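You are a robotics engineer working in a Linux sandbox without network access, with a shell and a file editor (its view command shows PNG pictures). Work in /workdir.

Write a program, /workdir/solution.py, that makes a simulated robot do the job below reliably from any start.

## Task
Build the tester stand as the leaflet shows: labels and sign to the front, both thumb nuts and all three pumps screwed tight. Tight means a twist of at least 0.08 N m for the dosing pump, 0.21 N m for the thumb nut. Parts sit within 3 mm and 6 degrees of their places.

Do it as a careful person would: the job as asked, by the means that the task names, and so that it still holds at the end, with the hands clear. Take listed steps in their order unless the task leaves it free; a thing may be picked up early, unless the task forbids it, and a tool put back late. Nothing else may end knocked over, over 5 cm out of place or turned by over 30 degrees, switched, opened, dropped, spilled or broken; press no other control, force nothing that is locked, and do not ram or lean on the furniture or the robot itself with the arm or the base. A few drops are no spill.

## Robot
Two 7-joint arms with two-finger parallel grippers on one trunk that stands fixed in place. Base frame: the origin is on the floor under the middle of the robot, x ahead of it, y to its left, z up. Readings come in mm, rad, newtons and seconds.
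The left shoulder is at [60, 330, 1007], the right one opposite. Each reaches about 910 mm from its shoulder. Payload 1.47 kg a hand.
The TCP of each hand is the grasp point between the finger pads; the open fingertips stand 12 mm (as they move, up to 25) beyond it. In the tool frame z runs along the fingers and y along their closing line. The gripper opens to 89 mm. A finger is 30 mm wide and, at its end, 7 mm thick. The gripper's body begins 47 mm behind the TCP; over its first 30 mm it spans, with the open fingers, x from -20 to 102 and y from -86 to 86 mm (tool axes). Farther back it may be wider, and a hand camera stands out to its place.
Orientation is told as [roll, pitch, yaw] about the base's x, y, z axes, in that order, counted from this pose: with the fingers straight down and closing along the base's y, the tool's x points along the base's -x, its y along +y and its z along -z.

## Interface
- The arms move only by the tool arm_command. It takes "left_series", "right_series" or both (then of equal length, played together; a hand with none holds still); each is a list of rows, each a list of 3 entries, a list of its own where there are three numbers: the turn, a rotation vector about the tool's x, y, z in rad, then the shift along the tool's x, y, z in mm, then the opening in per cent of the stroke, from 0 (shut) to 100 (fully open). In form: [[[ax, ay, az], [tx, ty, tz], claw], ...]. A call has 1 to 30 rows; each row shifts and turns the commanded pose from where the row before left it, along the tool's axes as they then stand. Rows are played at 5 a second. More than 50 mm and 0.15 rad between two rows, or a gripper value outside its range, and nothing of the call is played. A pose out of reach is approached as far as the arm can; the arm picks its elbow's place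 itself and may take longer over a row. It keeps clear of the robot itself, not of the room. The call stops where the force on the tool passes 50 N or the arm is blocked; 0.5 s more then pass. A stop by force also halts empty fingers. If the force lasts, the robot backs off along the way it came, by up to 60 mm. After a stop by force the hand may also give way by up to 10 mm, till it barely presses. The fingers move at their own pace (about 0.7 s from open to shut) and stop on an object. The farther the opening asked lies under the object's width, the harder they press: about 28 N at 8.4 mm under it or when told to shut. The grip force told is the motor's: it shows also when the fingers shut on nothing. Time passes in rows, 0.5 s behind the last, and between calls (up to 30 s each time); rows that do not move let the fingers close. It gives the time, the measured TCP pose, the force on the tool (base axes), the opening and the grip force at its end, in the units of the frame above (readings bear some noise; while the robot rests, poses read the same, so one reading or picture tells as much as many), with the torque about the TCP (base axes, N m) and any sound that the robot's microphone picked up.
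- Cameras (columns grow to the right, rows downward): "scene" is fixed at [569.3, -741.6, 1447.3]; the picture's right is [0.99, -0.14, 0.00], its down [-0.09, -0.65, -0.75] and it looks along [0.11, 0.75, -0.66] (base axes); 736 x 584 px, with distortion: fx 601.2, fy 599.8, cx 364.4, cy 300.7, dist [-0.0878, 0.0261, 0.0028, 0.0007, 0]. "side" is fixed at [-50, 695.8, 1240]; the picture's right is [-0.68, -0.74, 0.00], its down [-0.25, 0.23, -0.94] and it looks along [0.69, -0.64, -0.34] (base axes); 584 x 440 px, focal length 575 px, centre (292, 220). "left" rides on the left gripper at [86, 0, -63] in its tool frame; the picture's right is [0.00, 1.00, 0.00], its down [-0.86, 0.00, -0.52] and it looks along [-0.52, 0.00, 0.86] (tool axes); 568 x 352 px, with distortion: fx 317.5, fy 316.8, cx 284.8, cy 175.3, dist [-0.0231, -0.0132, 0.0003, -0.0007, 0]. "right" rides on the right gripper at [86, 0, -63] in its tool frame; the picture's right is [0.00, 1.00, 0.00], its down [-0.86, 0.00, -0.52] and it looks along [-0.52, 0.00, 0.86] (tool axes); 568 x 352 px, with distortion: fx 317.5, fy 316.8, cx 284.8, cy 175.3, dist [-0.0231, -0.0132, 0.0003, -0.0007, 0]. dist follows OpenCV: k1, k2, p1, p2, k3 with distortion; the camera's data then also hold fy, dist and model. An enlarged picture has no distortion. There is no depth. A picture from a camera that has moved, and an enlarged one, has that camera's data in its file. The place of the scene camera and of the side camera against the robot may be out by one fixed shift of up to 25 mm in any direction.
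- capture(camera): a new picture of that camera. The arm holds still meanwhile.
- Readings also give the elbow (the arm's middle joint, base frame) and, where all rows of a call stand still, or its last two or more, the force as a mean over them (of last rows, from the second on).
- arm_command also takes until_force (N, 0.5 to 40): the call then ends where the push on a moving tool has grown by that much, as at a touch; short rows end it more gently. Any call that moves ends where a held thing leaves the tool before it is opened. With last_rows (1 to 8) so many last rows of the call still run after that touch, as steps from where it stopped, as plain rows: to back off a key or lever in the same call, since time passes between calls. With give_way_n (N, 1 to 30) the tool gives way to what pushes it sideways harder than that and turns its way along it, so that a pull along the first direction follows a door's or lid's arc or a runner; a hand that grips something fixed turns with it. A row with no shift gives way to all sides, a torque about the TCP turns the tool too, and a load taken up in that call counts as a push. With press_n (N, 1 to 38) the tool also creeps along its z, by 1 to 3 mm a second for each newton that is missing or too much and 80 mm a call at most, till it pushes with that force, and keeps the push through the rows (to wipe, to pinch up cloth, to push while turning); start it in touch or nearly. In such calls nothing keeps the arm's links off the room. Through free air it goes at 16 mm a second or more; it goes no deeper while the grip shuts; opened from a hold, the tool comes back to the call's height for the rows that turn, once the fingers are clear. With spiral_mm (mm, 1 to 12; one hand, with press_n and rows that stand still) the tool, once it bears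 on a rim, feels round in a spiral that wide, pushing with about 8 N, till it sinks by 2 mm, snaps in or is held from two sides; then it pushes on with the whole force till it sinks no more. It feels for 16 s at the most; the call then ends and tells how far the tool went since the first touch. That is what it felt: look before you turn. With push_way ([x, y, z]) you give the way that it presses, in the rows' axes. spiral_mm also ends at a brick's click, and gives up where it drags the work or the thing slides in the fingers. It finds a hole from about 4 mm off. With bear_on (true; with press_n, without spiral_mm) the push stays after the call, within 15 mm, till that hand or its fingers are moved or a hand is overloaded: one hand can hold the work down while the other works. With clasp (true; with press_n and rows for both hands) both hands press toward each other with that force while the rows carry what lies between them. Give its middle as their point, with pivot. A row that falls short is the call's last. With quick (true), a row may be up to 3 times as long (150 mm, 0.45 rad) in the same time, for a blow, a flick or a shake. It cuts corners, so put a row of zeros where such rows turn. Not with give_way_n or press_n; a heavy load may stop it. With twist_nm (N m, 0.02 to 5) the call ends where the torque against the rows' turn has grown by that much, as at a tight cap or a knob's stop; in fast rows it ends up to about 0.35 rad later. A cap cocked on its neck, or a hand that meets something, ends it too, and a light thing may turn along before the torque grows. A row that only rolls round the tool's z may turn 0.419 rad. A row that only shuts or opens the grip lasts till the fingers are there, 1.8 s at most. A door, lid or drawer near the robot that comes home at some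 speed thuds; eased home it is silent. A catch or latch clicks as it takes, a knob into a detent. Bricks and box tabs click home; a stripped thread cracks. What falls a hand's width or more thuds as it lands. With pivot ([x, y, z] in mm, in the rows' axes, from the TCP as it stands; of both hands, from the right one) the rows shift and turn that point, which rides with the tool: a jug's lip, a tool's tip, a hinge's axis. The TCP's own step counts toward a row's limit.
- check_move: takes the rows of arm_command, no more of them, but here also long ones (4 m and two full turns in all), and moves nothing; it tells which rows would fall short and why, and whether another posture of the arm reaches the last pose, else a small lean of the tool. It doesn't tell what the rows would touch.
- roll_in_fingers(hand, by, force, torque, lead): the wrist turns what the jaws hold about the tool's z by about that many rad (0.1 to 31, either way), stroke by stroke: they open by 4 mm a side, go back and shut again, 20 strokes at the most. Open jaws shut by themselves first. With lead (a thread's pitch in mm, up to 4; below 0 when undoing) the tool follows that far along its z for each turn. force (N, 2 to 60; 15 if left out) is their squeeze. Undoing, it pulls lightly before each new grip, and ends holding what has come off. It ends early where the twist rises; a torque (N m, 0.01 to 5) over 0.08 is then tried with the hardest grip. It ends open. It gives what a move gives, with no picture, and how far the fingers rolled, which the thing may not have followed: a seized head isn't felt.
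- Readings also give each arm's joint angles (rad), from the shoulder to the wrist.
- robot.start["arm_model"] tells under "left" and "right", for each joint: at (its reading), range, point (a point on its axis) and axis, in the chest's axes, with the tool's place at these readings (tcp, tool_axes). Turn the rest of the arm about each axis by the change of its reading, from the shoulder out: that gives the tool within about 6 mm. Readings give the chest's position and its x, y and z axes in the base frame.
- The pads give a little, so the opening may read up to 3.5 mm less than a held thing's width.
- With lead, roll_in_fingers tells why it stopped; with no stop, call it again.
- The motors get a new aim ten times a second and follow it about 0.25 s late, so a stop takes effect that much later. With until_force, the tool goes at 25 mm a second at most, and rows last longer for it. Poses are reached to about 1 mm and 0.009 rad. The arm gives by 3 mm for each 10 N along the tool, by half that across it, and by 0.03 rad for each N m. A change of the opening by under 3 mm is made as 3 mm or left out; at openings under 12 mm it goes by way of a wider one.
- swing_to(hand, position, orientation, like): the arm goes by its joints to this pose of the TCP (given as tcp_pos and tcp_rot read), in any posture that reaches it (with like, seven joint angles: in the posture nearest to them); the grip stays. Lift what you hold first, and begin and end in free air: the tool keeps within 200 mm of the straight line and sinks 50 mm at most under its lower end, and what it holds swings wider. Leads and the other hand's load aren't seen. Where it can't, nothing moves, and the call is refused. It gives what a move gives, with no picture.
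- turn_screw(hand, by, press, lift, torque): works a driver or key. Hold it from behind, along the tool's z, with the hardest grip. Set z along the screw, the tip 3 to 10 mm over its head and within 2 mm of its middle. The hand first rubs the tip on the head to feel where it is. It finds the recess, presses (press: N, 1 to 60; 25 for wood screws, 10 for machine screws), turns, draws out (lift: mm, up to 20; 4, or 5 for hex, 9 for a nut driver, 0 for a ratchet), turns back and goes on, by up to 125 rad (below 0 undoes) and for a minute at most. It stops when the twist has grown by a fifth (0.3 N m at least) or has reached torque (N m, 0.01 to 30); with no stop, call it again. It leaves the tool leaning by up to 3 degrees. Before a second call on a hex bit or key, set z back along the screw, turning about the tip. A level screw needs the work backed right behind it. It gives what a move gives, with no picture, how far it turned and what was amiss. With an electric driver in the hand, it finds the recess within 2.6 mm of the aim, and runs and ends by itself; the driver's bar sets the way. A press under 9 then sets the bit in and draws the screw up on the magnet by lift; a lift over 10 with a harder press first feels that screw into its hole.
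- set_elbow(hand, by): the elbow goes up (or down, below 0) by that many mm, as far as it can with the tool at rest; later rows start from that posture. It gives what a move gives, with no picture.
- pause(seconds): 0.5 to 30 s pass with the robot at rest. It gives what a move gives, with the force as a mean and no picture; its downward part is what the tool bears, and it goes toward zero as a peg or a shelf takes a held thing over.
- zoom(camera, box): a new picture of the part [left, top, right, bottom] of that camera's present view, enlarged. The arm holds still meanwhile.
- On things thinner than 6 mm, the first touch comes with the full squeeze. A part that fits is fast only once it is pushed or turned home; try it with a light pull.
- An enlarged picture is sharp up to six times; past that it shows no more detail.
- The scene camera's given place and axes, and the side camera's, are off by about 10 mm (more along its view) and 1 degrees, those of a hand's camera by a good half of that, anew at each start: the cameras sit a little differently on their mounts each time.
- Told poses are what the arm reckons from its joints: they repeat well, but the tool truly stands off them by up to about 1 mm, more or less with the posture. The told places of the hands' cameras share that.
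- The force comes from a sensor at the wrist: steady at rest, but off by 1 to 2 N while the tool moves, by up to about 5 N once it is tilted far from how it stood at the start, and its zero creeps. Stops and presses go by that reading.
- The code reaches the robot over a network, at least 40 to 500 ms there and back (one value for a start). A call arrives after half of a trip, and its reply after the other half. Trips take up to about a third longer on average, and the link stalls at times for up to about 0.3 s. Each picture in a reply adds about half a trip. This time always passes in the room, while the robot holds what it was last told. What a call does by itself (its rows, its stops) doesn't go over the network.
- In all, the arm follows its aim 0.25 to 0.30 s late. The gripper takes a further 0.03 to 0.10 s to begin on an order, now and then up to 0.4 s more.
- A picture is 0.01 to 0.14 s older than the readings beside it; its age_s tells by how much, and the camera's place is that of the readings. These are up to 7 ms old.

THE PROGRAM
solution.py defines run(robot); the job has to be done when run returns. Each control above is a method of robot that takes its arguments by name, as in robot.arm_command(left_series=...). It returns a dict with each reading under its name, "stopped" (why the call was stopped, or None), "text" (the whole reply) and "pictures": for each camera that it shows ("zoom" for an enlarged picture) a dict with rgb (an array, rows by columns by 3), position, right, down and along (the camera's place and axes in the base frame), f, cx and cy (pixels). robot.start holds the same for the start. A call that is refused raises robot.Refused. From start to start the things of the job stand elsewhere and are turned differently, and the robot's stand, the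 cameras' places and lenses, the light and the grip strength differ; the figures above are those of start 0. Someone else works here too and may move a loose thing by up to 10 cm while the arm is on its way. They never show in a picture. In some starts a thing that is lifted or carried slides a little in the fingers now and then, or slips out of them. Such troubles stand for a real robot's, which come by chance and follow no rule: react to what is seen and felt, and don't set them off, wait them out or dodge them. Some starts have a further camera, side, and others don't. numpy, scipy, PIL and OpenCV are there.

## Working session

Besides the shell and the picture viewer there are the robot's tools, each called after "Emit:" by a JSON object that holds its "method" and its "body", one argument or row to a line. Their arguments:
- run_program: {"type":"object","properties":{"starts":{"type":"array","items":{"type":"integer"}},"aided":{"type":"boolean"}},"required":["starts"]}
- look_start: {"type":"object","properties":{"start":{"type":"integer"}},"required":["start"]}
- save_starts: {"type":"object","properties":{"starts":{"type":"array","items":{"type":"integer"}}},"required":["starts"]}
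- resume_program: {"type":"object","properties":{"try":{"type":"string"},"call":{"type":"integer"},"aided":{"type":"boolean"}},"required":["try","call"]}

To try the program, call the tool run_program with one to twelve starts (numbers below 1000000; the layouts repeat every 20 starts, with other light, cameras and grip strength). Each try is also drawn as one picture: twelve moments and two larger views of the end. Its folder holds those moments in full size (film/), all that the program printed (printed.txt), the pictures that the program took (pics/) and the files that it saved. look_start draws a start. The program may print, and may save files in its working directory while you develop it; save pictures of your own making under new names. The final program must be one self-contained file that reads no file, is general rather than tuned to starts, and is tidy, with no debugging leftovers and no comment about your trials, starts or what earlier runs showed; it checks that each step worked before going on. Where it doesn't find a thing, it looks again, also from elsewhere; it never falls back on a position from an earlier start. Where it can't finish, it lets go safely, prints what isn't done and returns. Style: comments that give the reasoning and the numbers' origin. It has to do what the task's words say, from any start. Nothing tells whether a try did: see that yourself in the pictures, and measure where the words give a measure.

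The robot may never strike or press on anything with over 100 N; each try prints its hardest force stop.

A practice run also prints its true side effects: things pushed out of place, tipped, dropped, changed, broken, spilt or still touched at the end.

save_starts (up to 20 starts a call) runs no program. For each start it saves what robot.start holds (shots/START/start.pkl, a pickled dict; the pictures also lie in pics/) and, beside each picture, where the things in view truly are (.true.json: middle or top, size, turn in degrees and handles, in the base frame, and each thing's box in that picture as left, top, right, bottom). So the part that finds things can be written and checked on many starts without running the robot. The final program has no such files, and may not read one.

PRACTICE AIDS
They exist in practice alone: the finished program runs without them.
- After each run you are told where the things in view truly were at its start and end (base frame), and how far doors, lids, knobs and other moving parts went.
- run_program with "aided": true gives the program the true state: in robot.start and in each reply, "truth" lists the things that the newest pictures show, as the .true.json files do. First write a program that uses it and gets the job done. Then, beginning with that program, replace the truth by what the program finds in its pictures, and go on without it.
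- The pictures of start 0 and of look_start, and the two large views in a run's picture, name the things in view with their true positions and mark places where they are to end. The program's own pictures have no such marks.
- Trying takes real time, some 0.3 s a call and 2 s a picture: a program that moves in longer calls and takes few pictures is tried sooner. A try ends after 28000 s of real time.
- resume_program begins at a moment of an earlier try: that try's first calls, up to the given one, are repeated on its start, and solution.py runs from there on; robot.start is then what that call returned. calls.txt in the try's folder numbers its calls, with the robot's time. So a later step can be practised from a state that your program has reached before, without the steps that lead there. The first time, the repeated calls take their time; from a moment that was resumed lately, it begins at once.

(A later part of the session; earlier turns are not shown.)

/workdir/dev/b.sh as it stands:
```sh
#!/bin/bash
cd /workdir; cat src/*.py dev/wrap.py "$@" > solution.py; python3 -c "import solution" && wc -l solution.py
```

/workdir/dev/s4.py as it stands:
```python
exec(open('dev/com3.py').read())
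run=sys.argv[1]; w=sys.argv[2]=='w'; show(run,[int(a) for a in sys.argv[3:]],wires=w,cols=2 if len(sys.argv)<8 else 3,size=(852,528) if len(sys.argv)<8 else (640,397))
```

Emit:
{"method": "run_program", "body": {
  "starts": [100,101,102,103,104,105,107,108]
}}

```text
start 100: the program ran to its end; ended at 561 s after 186 calls; force stops 0; side effects: none; picture: runs/050_start100/film.png
truly, at the start (base frame, mm): tester bottle middle [586.0, 307.0, 792.0], turned -70.0 degrees; tester bottle middle [567.0, 406.0, 792.0], turned -103.0 degrees; tester bottle middle [568.0, 216.0, 792.0], turned -81.0 degrees; locking plate middle [685.0, 330.0, 758.0], turned -90.0 degrees; drip tray middle [638.0, -281.0, 749.0], turned -87.0 degrees; tester sign middle [770.0, 290.0, 841.0], turned -90.0 degrees; dosing pump middle [748.0, -230.0, 812.0], turned -90.0 degrees; dosing pump middle [748.0, -300.0, 812.0], turned -90.0 degrees; dosing pump middle [748.0, -370.0, 812.0], turned -90.0 degrees; thumb nut middle [558.0, -235.0, 748.0], turned -74.0 degrees; thumb nut middle [586.0, -297.0, 748.0], turned -90.0 degrees; tester stand base middle [700.0, 0.0, 801.0], turned -90.0 degrees
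truly, at the end (base frame, mm): tester bottle middle [586.0, 307.0, 792.0], turned -70.0 degrees; tester bottle middle [567.0, 406.0, 792.0], turned -103.0 degrees; tester bottle middle [568.0, 216.0, 792.0], turned -81.0 degrees; locking plate middle [685.0, 330.0, 758.0], turned -90.0 degrees; drip tray middle [631.0, -192.0, 759.0], turned -87.0 degrees; tester sign middle [770.0, 290.0, 841.0], turned -90.0 degrees; dosing pump middle [748.0, -230.0, 812.0], turned -90.0 degrees; dosing pump middle [748.0, -300.0, 812.0], turned -90.0 degrees; dosing pump middle [748.0, -370.0, 812.0], turned -90.0 degrees; thumb nut middle [558.0, -235.0, 748.0], turned -74.0 degrees; thumb nut middle [586.0, -297.0, 748.0], turned -90.0 degrees
[34] trouble: the right hand stopped: HARNESS drop at [ 611. -110.  813.]
[47] found drip tray (623.5, -192.6, 751.4; yaw 2.5, tilt 30.7) [ 0.5 -0.1  0.9]
[47] trouble: no hand can bring the drip tray from where it is to its place
[59] found drip tray (630.9, -191.2, 741.8; yaw 0.9, tilt 0.0) [0. 0. 1.]
[66] trouble: the fingers met something above the drip tray
[79] found drip tray (624.2, -192.2, 751.1; yaw 2.5, tilt 30.6) [ 0.5 -0.1  0.9]
[79] trouble: no hand can bring the drip tray from where it is to its place
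[91] found drip tray (624.2, -192.7, 751.2; yaw 2.5, tilt 30.8) [ 0.5 -0.1  0.9]
[91] trouble: no hand can bring the drip tray from where it is to its place
[103] found drip tray (624.1, -192.3, 751.5; yaw 2.4, tilt 31.1) [ 0.5 -0.1  0.9]
[103] trouble: no hand can bring the drip tray from where it is to its place
[117] found drip tray (631.4, -190.8, 741.5; yaw 0.9, tilt 0.0) [0. 0. 1.]
[124] trouble: the fingers met something above the drip tray
[132] found drip tray (728.9, -591.5, 902.5; yaw -156.4, tilt 65.9) [-0.9  0.1 -0.4]
[132] trouble: no hand can bring the drip tray from where it is to its place
[165] found drip tray (625.2, -193.3, 750.9; yaw 2.5, tilt 30.4) [ 0.5 -0.1  0.9]
[165] trouble: no hand can bring the drip tray from where it is to its place
[177] found drip tray (632.0, -192.1, 741.0; yaw -179.2, tilt 0.0) [0. 0. 1.]
[184] trouble: the fingers met something above the drip tray
[185] Given up: the drip tray could not be fitted. Not done: drip tray, orange bottle, yellow bottle, green bottle, 
calls 186 shots 64 wall 523

start 101: the program ran to its end; ended at 701 s after 238 calls; force stops 0; side effects: none; picture: runs/050_start101/film.png
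truly, at the start (base frame, mm): tester bottle middle [608.0, 303.0, 792.0], turned -88.0 degrees; tester bottle middle [572.0, 406.0, 792.0], turned -137.0 degrees; tester bottle middle [577.0, 151.0, 792.0], turned -111.0 degrees; locking plate middle [685.0, 330.0, 758.0], turned -90.0 degrees; drip tray middle [664.0, -268.0, 749.0], turned -91.0 degrees; tester sign middle [770.0, 290.0, 841.0], turned -90.0 degrees; dosing pump middle [748.0, -230.0, 812.0], turned -90.0 degrees; dosing pump middle [748.0, -300.0, 812.0], turned -90.0 degrees; dosing pump middle [748.0, -370.0, 812.0], turned -90.0 degrees; thumb nut middle [583.0, -94.0, 748.0], turned -74.0 degrees; thumb nut middle [550.0, -201.0, 748.0], turned -91.0 degrees; tester stand base middle [700.0, 0.0, 801.0], turned -90.0 degrees
truly, at the end (base frame, mm): tester bottle middle [703.0, 68.0, 798.0], turned -88.0 degrees; tester bottle middle [572.0, 406.0, 792.0], turned -137.0 degrees; tester bottle middle [710.0, -72.0, 806.0], turned -90.0 degrees; locking plate middle [685.0, 330.0, 758.0], turned -90.0 degrees; drip tray middle [659.0, 0.0, 763.0], turned -90.0 degrees; tester sign middle [770.0, 290.0, 841.0], turned -90.0 degrees; dosing pump middle [748.0, -230.0, 812.0], turned -90.0 degrees; dosing pump middle [748.0, -300.0, 812.0], turned -90.0 degrees; dosing pump middle [748.0, -370.0, 812.0], turned -90.0 degrees; thumb nut middle [583.0, -94.0, 748.0], turned -74.0 degrees; thumb nut middle [550.0, -201.0, 748.0], turned -91.0 degrees
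[59] trouble: the right hand stopped: HARNESS drop at [665.  -4. 877.]
[73] found orange bottle (604.5, 72.0, 763.2; yaw 31.6, tilt 90.0) [-0.9 -0.5  0. ]
[100] found orange bottle (548.8, 179.5, 740.6; yaw 0.1, tilt 0.0) [0. 0. 1.]
[131] trouble: the left hand stopped: HARNESS drop at [681.  77. 876.]
[142] found yellow bottle (651.0, 65.3, 798.7; yaw 2.0, tilt 90.0) [1. 0. 0.]
[142] trouble: no hand can bring the yellow bottle from where it is to its place
[151] found yellow bottle (651.0, 65.5, 798.4; yaw 2.0, tilt 90.0) [1. 0. 0.]
[151] trouble: no hand can bring the yellow bottle from where it is to its place
[159] found yellow bottle (650.9, 64.8, 798.5; yaw 2.3, tilt 90.0) [1. 0. 0.]
[159] trouble: no hand can bring the yellow bottle from where it is to its place
[167] found yellow bottle (650.8, 64.8, 798.5; yaw 2.3, tilt 90.0) [1. 0. 0.]
[167] trouble: no hand can bring the yellow bottle from where it is to its place
[175] found yellow bottle (650.8, 64.7, 798.3; yaw 2.2, tilt 90.0) [1. 0. 0.]
[175] trouble: no hand can bring the yellow bottle from where it is to its place
[183] found yellow bottle (650.8, 65.0, 798.7; yaw 2.2, tilt 90.0) [1. 0. 0.]
[183] trouble: no hand can bring the yellow bottle from where it is to its place
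[194] found yellow bottle (670.3, 65.5, 739.5; yaw -179.0, tilt 0.0) [0. 0. 1.]
[202] trouble: the fingers met something above the yellow bottle
[216] found yellow bottle (670.7, 65.6, 739.4; yaw -179.1, tilt 0.0) [0. 0. 1.]
[224] trouble: the fingers met something above the yellow bottle
[235] found yellow bottle (650.8, 65.1, 798.8; yaw 1.6, tilt 90.0) [1. 0. 0.]
[235] trouble: no hand can bring the yellow bottle from where it is to its place
[236] Given up: the yellow bottle could not be fitted. Not done: yellow bottle, green bottle, locking plate, thumb n
calls 238 shots 65 wall 695

start 102: the program ran to its end; ended at 1350 s after 419 calls; force stops 0; side effects: none; picture: runs/050_start102/film.png
truly, at the start (base frame, mm): tester bottle middle [580.0, 296.0, 792.0], turned -68.0 degrees; tester bottle middle [542.0, 411.0, 792.0], turned -118.0 degrees; tester bottle middle [553.0, 110.0, 792.0], turned -99.0 degrees; locking plate middle [685.0, 330.0, 758.0], turned -90.0 degrees; drip tray middle [615.0, -262.0, 749.0], turned -104.0 degrees; tester sign middle [770.0, 290.0, 841.0], turned -90.0 degrees; dosing pump middle [748.0, -230.0, 812.0], turned -90.0 degrees; dosing pump middle [748.0, -300.0, 812.0], turned -90.0 degrees; dosing pump middle [748.0, -370.0, 812.0], turned -90.0 degrees; thumb nut middle [542.0, -121.0, 748.0], turned -97.0 degrees; thumb nut middle [535.0, -291.0, 748.0], turned -105.0 degrees; tester stand base middle [700.0, 0.0, 801.0], turned -90.0 degrees
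truly, at the end (base frame, mm): tester bottle middle [710.0, 72.0, 806.0], turned -90.0 degrees; tester bottle middle [710.0, -1.0, 806.0], turned -90.0 degrees; tester bottle middle [710.0, -72.0, 806.0], turned -89.0 degrees; locking plate middle [710.0, -1.0, 839.0], turned -90.0 degrees; drip tray middle [659.0, 0.0, 763.0], turned -90.0 degrees; tester sign middle [772.0, 290.0, 841.0], turned -90.0 degrees; dosing pump middle [751.0, -230.0, 812.0], turned -91.0 degrees; dosing pump middle [748.0, -300.0, 812.0], turned -90.0 degrees; dosing pump middle [659.0, 61.0, 783.0], turned -179.0 degrees; thumb nut middle [710.0, 126.0, 850.0], turned 83.0 degrees; thumb nut middle [710.0, -126.0, 850.0], turned 168.0 degrees
[137] trouble: the right hand stopped: HARNESS drop at [ 674. -160.  897.]
[151] found thumb nut (643.3, -190.5, 739.9; yaw 121.8, tilt 0.0) [0. 0. 1.]
[157] trouble: the fingers shut to 14.4 mm on the thumb nut
[169] found thumb nut (667.0, -261.1, 739.7; yaw 61.7, tilt 0.0) [0. 0. 1.]
[176] trouble: the fingers met something above the thumb nut
[187] found thumb nut (667.8, -261.4, 739.4; yaw 67.0, tilt 0.0) [0. 0. 1.]
[258] trouble: the left hand stopped: HARNESS drop at [632.  13. 866.]
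[271] found thumb nut (604.1, -29.7, 739.6; yaw 139.9, tilt 0.0) [0. 0. 1.]
[350] trouble: the right hand stopped: HARNESS drop at [ 707.  -72. 1011.]
[353] found dosing pump (966.0, 23.2, 799.5; yaw -10.1, tilt 69.3) [ 0.9 -0.1  0.4]
[353] trouble: no hand can bring the dosing pump from where it is to its place
[364] found dosing pump (758.8, -408.0, 756.4; yaw 100.3, tilt 88.6) [-0.2  1.  -0. ]
[364] trouble: no hand can bring the dosing pump from where it is to its place
[368] found dosing pump (807.0, -667.0, 866.1; yaw -41.8, tilt 88.6) [ 0.7 -0.7 -0. ]
[368] trouble: no hand can bring the dosing pump from where it is to its place
[375] found dosing pump (749.9, -406.5, 756.0; yaw 42.6, tilt 90.0) [0.7 0.7 0. ]
[375] trouble: no hand can bring the dosing pump from where it is to its place
[382] found dosing pump (807.7, -699.1, 827.2; yaw 70.4, tilt 90.0) [0.3 0.9 0. ]
[382] trouble: no hand can bring the dosing pump from where it is to its place
[388] found dosing pump (756.1, -222.7, 760.8; yaw -163.9, tilt 89.8) [-1.  -0.3 -0. ]
[388] trouble: no hand can bring the dosing pump from where it is to its place
[400] found dosing pump (814.4, -250.8, 754.8; yaw -89.3, tilt 84.1) [ 0.1 -1.  -0.1]
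[400] trouble: no hand can bring the dosing pump from where it is to its place
[408] found dosing pump (755.5, -410.2, 758.1; yaw 92.0, tilt 90.0) [-0.  1.  0.]
[408] trouble: no hand can bring the dosing pump from where it is to its place
[417] found dosing pump (747.3, -191.7, 756.3; yaw -39.5, tilt 90.0) [ 0.8 -0.6  0. ]
[417] trouble: no hand can bring the dosing pump from where it is to its place
[418] Given up: the dosing pump could not be fitted. Not done: dosing pump, dosing pump, dosing pump.
calls 419 shots 79 wall 1679

start 103: the program ran to its end; ended at 653 s after 220 calls; force stops 0; side effects: none; picture: runs/050_start103/film.png
truly, at the start (base frame, mm): tester bottle middle [586.0, 312.0, 792.0], turned -93.0 degrees; tester bottle middle [540.0, 410.0, 792.0], turned -113.0 degrees; tester bottle middle [560.0, 209.0, 792.0], turned -81.0 degrees; locking plate middle [685.0, 330.0, 758.0], turned -90.0 degrees; drip tray middle [611.0, -264.0, 749.0], turned -87.0 degrees; tester sign middle [770.0, 290.0, 841.0], turned -90.0 degrees; dosing pump middle [748.0, -230.0, 812.0], turned -90.0 degrees; dosing pump middle [748.0, -300.0, 812.0], turned -90.0 degrees; dosing pump middle [748.0, -370.0, 812.0], turned -90.0 degrees; thumb nut middle [548.0, -218.0, 748.0], turned -116.0 degrees; thumb nut middle [543.0, -270.0, 748.0], turned -105.0 degrees
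truly, at the end (base frame, mm): tester bottle middle [658.0, -33.0, 789.0], turned 180.0 degrees; tester bottle middle [540.0, 410.0, 792.0], turned -113.0 degrees; tester bottle middle [710.0, -72.0, 806.0], turned -90.0 degrees; locking plate middle [685.0, 330.0, 758.0], turned -90.0 degrees; drip tray middle [658.0, -1.0, 763.0], turned 90.0 degrees; tester sign middle [770.0, 290.0, 841.0], turned -90.0 degrees; dosing pump middle [748.0, -230.0, 812.0], turned -90.0 degrees; dosing pump middle [748.0, -300.0, 812.0], turned -90.0 degrees; dosing pump middle [748.0, -370.0, 812.0], turned -90.0 degrees; thumb nut middle [548.0, -218.0, 748.0], turned -116.0 degrees; thumb nut middle [543.0, -270.0, 748.0], turned -105.0 degrees
[37] trouble: the right hand stopped: HARNESS drop at [ 598. -145.  811.]
[50] found drip tray (603.9, -234.2, 740.3; yaw -171.2, tilt 0.0) [0. 0. 1.]
[99] trouble: the left hand stopped: HARNESS drop at [709.  78. 877.]
[112] found yellow bottle (658.1, 19.1, 789.4; yaw -90.3, tilt 89.9) [-0. -1. -0.]
[112] trouble: no hand can bring the yellow bottle from where it is to its place
[125] found yellow bottle (658.0, 18.9, 789.5; yaw -90.3, tilt 89.9) [-0. -1. -0.]
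[125] trouble: no hand can bring the yellow bottle from where it is to its place
[138] found yellow bottle (658.0, 18.9, 789.2; yaw -90.5, tilt 89.9) [-0. -1. -0.]
[138] trouble: no hand can bring the yellow bottle from where it is to its place
[151] found yellow bottle (658.2, 18.5, 789.3; yaw -90.1, tilt 89.9) [-0. -1.  0.]
[151] trouble: no hand can bring the yellow bottle from where it is to its place
[167] found yellow bottle (656.7, 20.0, 779.8; yaw 81.2, tilt 89.4) [ 0. -1.  0.]
[167] trouble: no hand can bring the yellow bottle from where it is to its place
[179] found yellow bottle (658.0, 19.0, 789.4; yaw -90.2, tilt 89.9) [-0. -1.  0.]
[179] trouble: no hand can bring the yellow bottle from where it is to its place
[192] found yellow bottle (656.9, 18.4, 790.3; yaw -87.7, tilt 88.6) [ 0.1 -1.  -0. ]
[192] trouble: no hand can bring the yellow bottle from where it is to its place
[205] found yellow bottle (658.1, 18.8, 789.4; yaw -90.2, tilt 90.0) [-0. -1.  0.]
[205] trouble: no hand can bring the yellow bottle from where it is to its place
[218] found yellow bottle (658.3, 18.8, 789.8; yaw -90.2, tilt 89.9) [-0. -1.  0.]
[218] trouble: no hand can bring the yellow bottle from where it is to its place
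[219] Given up: the yellow bottle could not be fitted. Not done: yellow bottle, green bottle, locking plate, thumb n
calls 220 shots 69 wall 658

start 104: the program ran to its end; ended at 541 s after 169 calls; force stops 0; side effects: ts bottle orange on the floor; picture: runs/050_start104/film.png
truly, at the start (base frame, mm): tester bottle middle [574.0, 296.0, 792.0], turned -74.0 degrees; tester bottle middle [609.0, 414.0, 792.0], turned -105.0 degrees; tester bottle middle [559.0, 200.0, 792.0], turned -104.0 degrees; locking plate middle [685.0, 330.0, 758.0], turned -90.0 degrees; drip tray middle [651.0, -296.0, 749.0], turned -89.0 degrees; tester sign middle [770.0, 290.0, 841.0], turned -90.0 degrees; dosing pump middle [748.0, -230.0, 812.0], turned -90.0 degrees; dosing pump middle [748.0, -300.0, 812.0], turned -90.0 degrees; dosing pump middle [748.0, -370.0, 812.0], turned -90.0 degrees; thumb nut middle [549.0, -212.0, 748.0], turned -61.0 degrees; thumb nut middle [577.0, -282.0, 748.0], turned -76.0 degrees; tester stand base middle [700.0, 0.0, 801.0], turned -90.0 degrees
truly, at the end (base frame, mm): tester bottle middle [574.0, 296.0, 792.0], turned -74.0 degrees; tester bottle middle [609.0, 414.0, 792.0], turned -105.0 degrees; tester bottle middle [199.0, -388.0, 22.0], turned -76.0 degrees; locking plate middle [685.0, 330.0, 758.0], turned -90.0 degrees; drip tray middle [658.0, 0.0, 763.0], turned -90.0 degrees; tester sign middle [770.0, 290.0, 841.0], turned -90.0 degrees; dosing pump middle [748.0, -230.0, 812.0], turned -90.0 degrees; dosing pump middle [748.0, -300.0, 812.0], turned -90.0 degrees; dosing pump middle [748.0, -370.0, 812.0], turned -90.0 degrees; thumb nut middle [549.0, -212.0, 748.0], turned -61.0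 degrees; thumb nut middle [577.0, -282.0, 748.0], turned -76.0 degrees
[30] trouble: the fingers shut to 0.0 mm on the drip tray
[45] found drip tray (697.6, -347.9, 738.8; yaw -178.8, tilt 0.0) [0. 0. 1.]
[72] trouble: the right hand stopped: HARNESS drop at [571. 169. 876.]
[168] Given up: the orange bottle is nowhere to be seen. Not done: orange bottle, yellow bottle, green bottle, locki
calls 169 shots 56 wall 551

start 105: the program ran to its end; ended at 1673 s after 511 calls; force stops 0; side effects: ts pump1 on the floor; picture: runs/050_start105/film.png
truly, at the start (base frame, mm): tester bottle middle [570.0, 307.0, 792.0], turned -83.0 degrees; tester bottle middle [571.0, 402.0, 792.0], turned -112.0 degrees; tester bottle middle [555.0, 98.0, 792.0], turned -59.0 degrees; locking plate middle [685.0, 330.0, 758.0], turned -90.0 degrees; drip tray middle [676.0, -271.0, 749.0], turned -96.0 degrees; tester sign middle [770.0, 290.0, 841.0], turned -90.0 degrees; dosing pump middle [748.0, -230.0, 812.0], turned -90.0 degrees; dosing pump middle [748.0, -300.0, 812.0], turned -90.0 degrees; dosing pump middle [748.0, -370.0, 812.0], turned -90.0 degrees; thumb nut middle [541.0, -252.0, 748.0], turned -67.0 degrees; thumb nut middle [594.0, -183.0, 748.0], turned -85.0 degrees; tester stand base middle [700.0, 0.0, 801.0], turned -90.0 degrees
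truly, at the end (base frame, mm): tester bottle middle [710.0, 71.0, 806.0], turned -90.0 degrees; tester bottle middle [710.0, -1.0, 806.0], turned -90.0 degrees; tester bottle middle [710.0, -72.0, 806.0], turned -92.0 degrees; locking plate middle [711.0, -1.0, 839.0], turned -90.0 degrees; drip tray middle [659.0, 0.0, 763.0], turned -90.0 degrees; tester sign middle [772.0, 290.0, 841.0], turned -90.0 degrees; dosing pump middle [748.0, -230.0, 812.0], turned -90.0 degrees; dosing pump middle [213.0, -642.0, 13.0], turned -116.0 degrees; dosing pump middle [703.0, -72.0, 827.0], turned -92.0 degrees; thumb nut middle [710.0, -126.0, 850.0], turned 129.0 degrees; thumb nut middle [710.0, 126.0, 850.0], turned -89.0 degrees
[135] trouble: the right hand stopped: HARNESS drop at [ 596. -210.  840.]
[148] found thumb nut (564.1, -232.3, 741.3; yaw 139.7, tilt 0.0) [0. 0. 1.]
[367] trouble: the right hand stopped: HARNESS drop at [ 751. -301. 1011.]
[376] found dosing pump (779.4, -195.0, 757.5; yaw 24.8, tilt 90.0) [-0.9 -0.4  0. ]
[376] trouble: no hand can bring the dosing pump from where it is to its place
[386] found dosing pump (743.7, -400.1, 754.5; yaw -131.3, tilt 90.0) [0.7 0.8 0. ]
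[386] trouble: no hand can bring the dosing pump from where it is to its place
[398] found dosing pump (745.6, -214.5, 755.1; yaw -125.9, tilt 85.3) [ 0.7  0.7 -0.1]
[398] trouble: no hand can bring the dosing pump from where it is to its place
[412] found dosing pump (753.1, -409.8, 749.8; yaw 49.7, tilt 90.0) [0.6 0.8 0. ]
[412] trouble: no hand can bring the dosing pump from where it is to its place
[424] found dosing pump (742.9, -211.1, 749.6; yaw -149.4, tilt 90.0) [0.9 0.5 0. ]
[424] trouble: no hand can bring the dosing pump from where it is to its place
[450] found dosing pump (753.9, -213.4, 750.0; yaw 84.0, tilt 77.1) [ 0.5  0.9 -0.2]
[450] trouble: no hand can bring the dosing pump from where it is to its place
[464] found dosing pump (753.9, -410.2, 748.3; yaw 40.4, tilt 81.4) [0.6 0.8 0.2]
[464] trouble: no hand can bring the dosing pump from where it is to its place
[501] found dosing pump (762.1, -370.6, 752.9; yaw -107.5, tilt 85.9) [-0.3 -1.   0.1]
[501] trouble: no hand can bring the dosing pump from where it is to its place
[509] found dosing pump (774.4, -196.1, 755.0; yaw -148.9, tilt 86.0) [-0.9 -0.5 -0.1]
[509] trouble: no hand can bring the dosing pump from where it is to its place
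[510] Given up: the dosing pump could not be fitted. Not done: dosing pump, dosing pump.
calls 511 shots 101 wall 2170

start 107: the program ran to its end; ended at 944 s after 351 calls; force stops 0; side effects: none; picture: runs/050_start107/film.png
truly, at the start (base frame, mm): tester bottle middle [594.0, 295.0, 792.0], turned -61.0 degrees; tester bottle middle [575.0, 397.0, 792.0], turned -75.0 degrees; tester bottle middle [591.0, 191.0, 792.0], turned -93.0 degrees; locking plate middle [685.0, 330.0, 758.0], turned -90.0 degrees; drip tray middle [677.0, -334.0, 749.0], turned -94.0 degrees; tester sign middle [770.0, 290.0, 841.0], turned -90.0 degrees; dosing pump middle [748.0, -230.0, 812.0], turned -90.0 degrees; dosing pump middle [748.0, -300.0, 812.0], turned -90.0 degrees; dosing pump middle [748.0, -370.0, 812.0], turned -90.0 degrees; thumb nut middle [558.0, -221.0, 748.0], turned -102.0 degrees; thumb nut middle [585.0, -284.0, 748.0], turned -68.0 degrees; tester stand base middle [700.0, 0.0, 801.0], turned -90.0 degrees
truly, at the end (base frame, mm): tester bottle middle [711.0, 71.0, 806.0], turned -90.0 degrees; tester bottle middle [710.0, 0.0, 806.0], turned -90.0 degrees; tester bottle middle [710.0, -72.0, 806.0], turned -90.0 degrees; locking plate middle [578.0, -1.0, 742.0], turned -94.0 degrees; drip tray middle [660.0, 0.0, 763.0], turned -90.0 degrees; tester sign middle [772.0, 290.0, 841.0], turned -90.0 degrees; dosing pump middle [748.0, -230.0, 812.0], turned -90.0 degrees; dosing pump middle [748.0, -300.0, 812.0], turned -90.0 degrees; dosing pump middle [748.0, -370.0, 812.0], turned -90.0 degrees; thumb nut middle [558.0, -221.0, 748.0], turned -102.0 degrees; thumb nut middle [585.0, -284.0, 748.0], turned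 -68.0 degrees
[53] trouble: the right hand stopped: HARNESS drop at [627. 105. 878.]
[67] found orange bottle (588.0, 162.6, 762.6; yaw -1.5, tilt 90.0) [-1.  0.  0.]
[91] found orange bottle (549.4, 179.4, 741.0; yaw -0.0, tilt 0.0) [0. 0. 1.]
[123] trouble: the left hand stopped: HARNESS drop at [592. 300. 877.]
[136] found yellow bottle (593.6, 294.2, 741.2; yaw 29.1, tilt 0.0) [0. 0. 1.]
[163] trouble: the left hand stopped: HARNESS drop at [580. 338. 876.]
[176] found green bottle (565.1, 413.1, 762.4; yaw -18.3, tilt 90.0) [-0.4  0.9  0. ]
[203] found green bottle (550.2, 429.3, 740.9; yaw -0.2, tilt 0.0) [0. 0. 1.]
[234] trouble: the left hand stopped: HARNESS drop at [684.   4. 899.]
[245] found locking plate (578.4, -1.6, 739.7; yaw -4.0, tilt 3.8) [ 0.1 -0.   1. ]
[245] trouble: no hand can bring the locking plate from where it is to its place
[258] found locking plate (578.5, -1.6, 739.8; yaw -4.0, tilt 4.1) [ 0.1 -0.   1. ]
[258] trouble: no hand can bring the locking plate from where it is to its place
[271] found locking plate (578.6, -1.5, 739.6; yaw -4.0, tilt 4.0) [ 0.1 -0.   1. ]
[271] trouble: no hand can bring the locking plate from where it is to its place
[284] found locking plate (578.2, -1.5, 740.0; yaw -4.0, tilt 4.0) [ 0.1 -0.   1. ]
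[284] trouble: no hand can bring the locking plate from where it is to its place
[297] found locking plate (578.3, -1.4, 739.9; yaw -4.1, tilt 4.3) [ 0.1 -0.   1. ]
[297] trouble: no hand can bring the locking plate from where it is to its place
[310] found locking plate (578.3, -1.7, 739.7; yaw -4.0, tilt 3.9) [ 0.1 -0.   1. ]
[310] trouble: no hand can bring the locking plate from where it is to its place
[323] found locking plate (578.3, -1.4, 739.6; yaw -4.0, tilt 3.7) [ 0.1 -0.   1. ]
[323] trouble: no hand can bring the locking plate from where it is to its place
[336] found locking plate (578.2, -1.4, 739.6; yaw -4.0, tilt 3.7) [ 0.1 -0.   1. ]
[336] trouble: no hand can bring the locking plate from where it is to its place
[349] found locking plate (578.5, -1.3, 740.2; yaw -4.0, tilt 4.4) [ 0.1 -0.   1. ]
[349] trouble: no hand can bring the locking plate from where it is to its place
[350] Given up: the locking plate could not be fitted. Not done: locking plate, thumb nut, thumb nut, dosing pump, d
calls 351 shots 97 wall 968

start 108: the program ran to its end; ended at 788 s after 272 calls; force stops 0; side effects: none; picture: runs/050_start108/film.png
truly, at the start (base frame, mm): tester bottle middle [568.0, 293.0, 792.0], turned -95.0 degrees; tester bottle middle [571.0, 422.0, 792.0], turned -112.0 degrees; tester bottle middle [606.0, 198.0, 792.0], turned -80.0 degrees; locking plate middle [685.0, 330.0, 758.0], turned -90.0 degrees; drip tray middle [634.0, -264.0, 749.0], turned -99.0 degrees; tester sign middle [770.0, 290.0, 841.0], turned -90.0 degrees; dosing pump middle [748.0, -230.0, 812.0], turned -90.0 degrees; dosing pump middle [748.0, -300.0, 812.0], turned -90.0 degrees; dosing pump middle [748.0, -370.0, 812.0], turned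 -90.0 degrees; thumb nut middle [536.0, -256.0, 748.0], turned -116.0 degrees; thumb nut middle [565.0, -336.0, 748.0], turned -87.0 degrees; tester stand base middle [700.0, 0.0, 801.0], turned -90.0 degrees
truly, at the end (base frame, mm): tester bottle middle [710.0, 72.0, 806.0], turned -90.0 degrees; tester bottle middle [634.0, 167.0, 772.0], turned -75.0 degrees; tester bottle middle [710.0, -73.0, 806.0], turned -90.0 degrees; locking plate middle [687.0, 330.0, 758.0], turned -89.0 degrees; drip tray middle [659.0, -1.0, 763.0], turned 90.0 degrees; tester sign middle [770.0, 290.0, 841.0], turned -90.0 degrees; dosing pump middle [748.0, -230.0, 812.0], turned -90.0 degrees; dosing pump middle [748.0, -300.0, 812.0], turned -90.0 degrees; dosing pump middle [748.0, -370.0, 812.0], turned -90.0 degrees; thumb nut middle [536.0, -256.0, 748.0], turned -116.0 degrees; thumb nut middle [565.0, -336.0, 748.0], turned -87.0 degrees
[37] trouble: the right hand stopped: HARNESS drop at [ 610. -144.  812.]
[50] found drip tray (623.0, -219.5, 741.0; yaw -6.6, tilt 0.0) [0. 0. 1.]
[57] trouble: the fingers met something above the drip tray
[69] found drip tray (629.1, -218.9, 742.4; yaw -176.5, tilt 0.0) [0. 0. 1.]
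[115] trouble: the left hand stopped: stopped in row 6 (left hand): the held thing left the tool; the commanded pose
[128] found yellow bottle (596.2, 266.6, 761.1; yaw -2.5, tilt 70.4) [ 0.9 -0.   0.3]
[159] trouble: the left hand stopped: stopped in row 17 (left hand): the held thing left the tool; the commanded pos
[174] found green bottle (620.7, 215.7, 761.0; yaw 23.3, tilt 77.2) [ 0.3 -0.9  0.2]
[174] trouble: no hand can bring the green bottle from where it is to its place
[186] found green bottle (621.1, 215.8, 760.5; yaw 15.8, tilt 77.1) [ 0.3 -0.9  0.2]
[186] trouble: no hand can bring the green bottle from where it is to its place
[198] found green bottle (621.4, 215.7, 761.2; yaw 16.2, tilt 77.2) [ 0.2 -0.9  0.2]
[198] trouble: no hand can bring the green bottle from where it is to its place
[210] found green bottle (621.5, 215.7, 761.1; yaw 15.0, tilt 77.1) [ 0.2 -0.9  0.2]
[210] trouble: no hand can bring the green bottle from where it is to its place
[222] found green bottle (621.3, 215.8, 761.0; yaw 16.0, tilt 77.2) [ 0.3 -0.9  0.2]
[222] trouble: no hand can bring the green bottle from where it is to its place
[234] found green bottle (621.6, 215.7, 760.8; yaw 20.1, tilt 77.2) [ 0.2 -0.9  0.2]
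[234] trouble: no hand can bring the green bottle from where it is to its place
[246] found green bottle (621.4, 215.8, 760.7; yaw 16.4, tilt 77.2) [ 0.2 -0.9  0.2]
[246] trouble: no hand can bring the green bottle from where it is to its place
[258] found green bottle (621.2, 215.6, 760.8; yaw 16.6, tilt 77.2) [ 0.3 -0.9  0.2]
[258] trouble: no hand can bring the green bottle from where it is to its place
[270] found green bottle (621.3, 216.0, 760.6; yaw 14.5, tilt 77.1) [ 0.2 -0.9  0.2]
[270] trouble: no hand can bring the green bottle from where it is to its place
[271] Given up: the green bottle could not be fitted. Not done: green bottle, locking plate, thumb nut, thumb nut, d
calls 272 shots 84 wall 787
```

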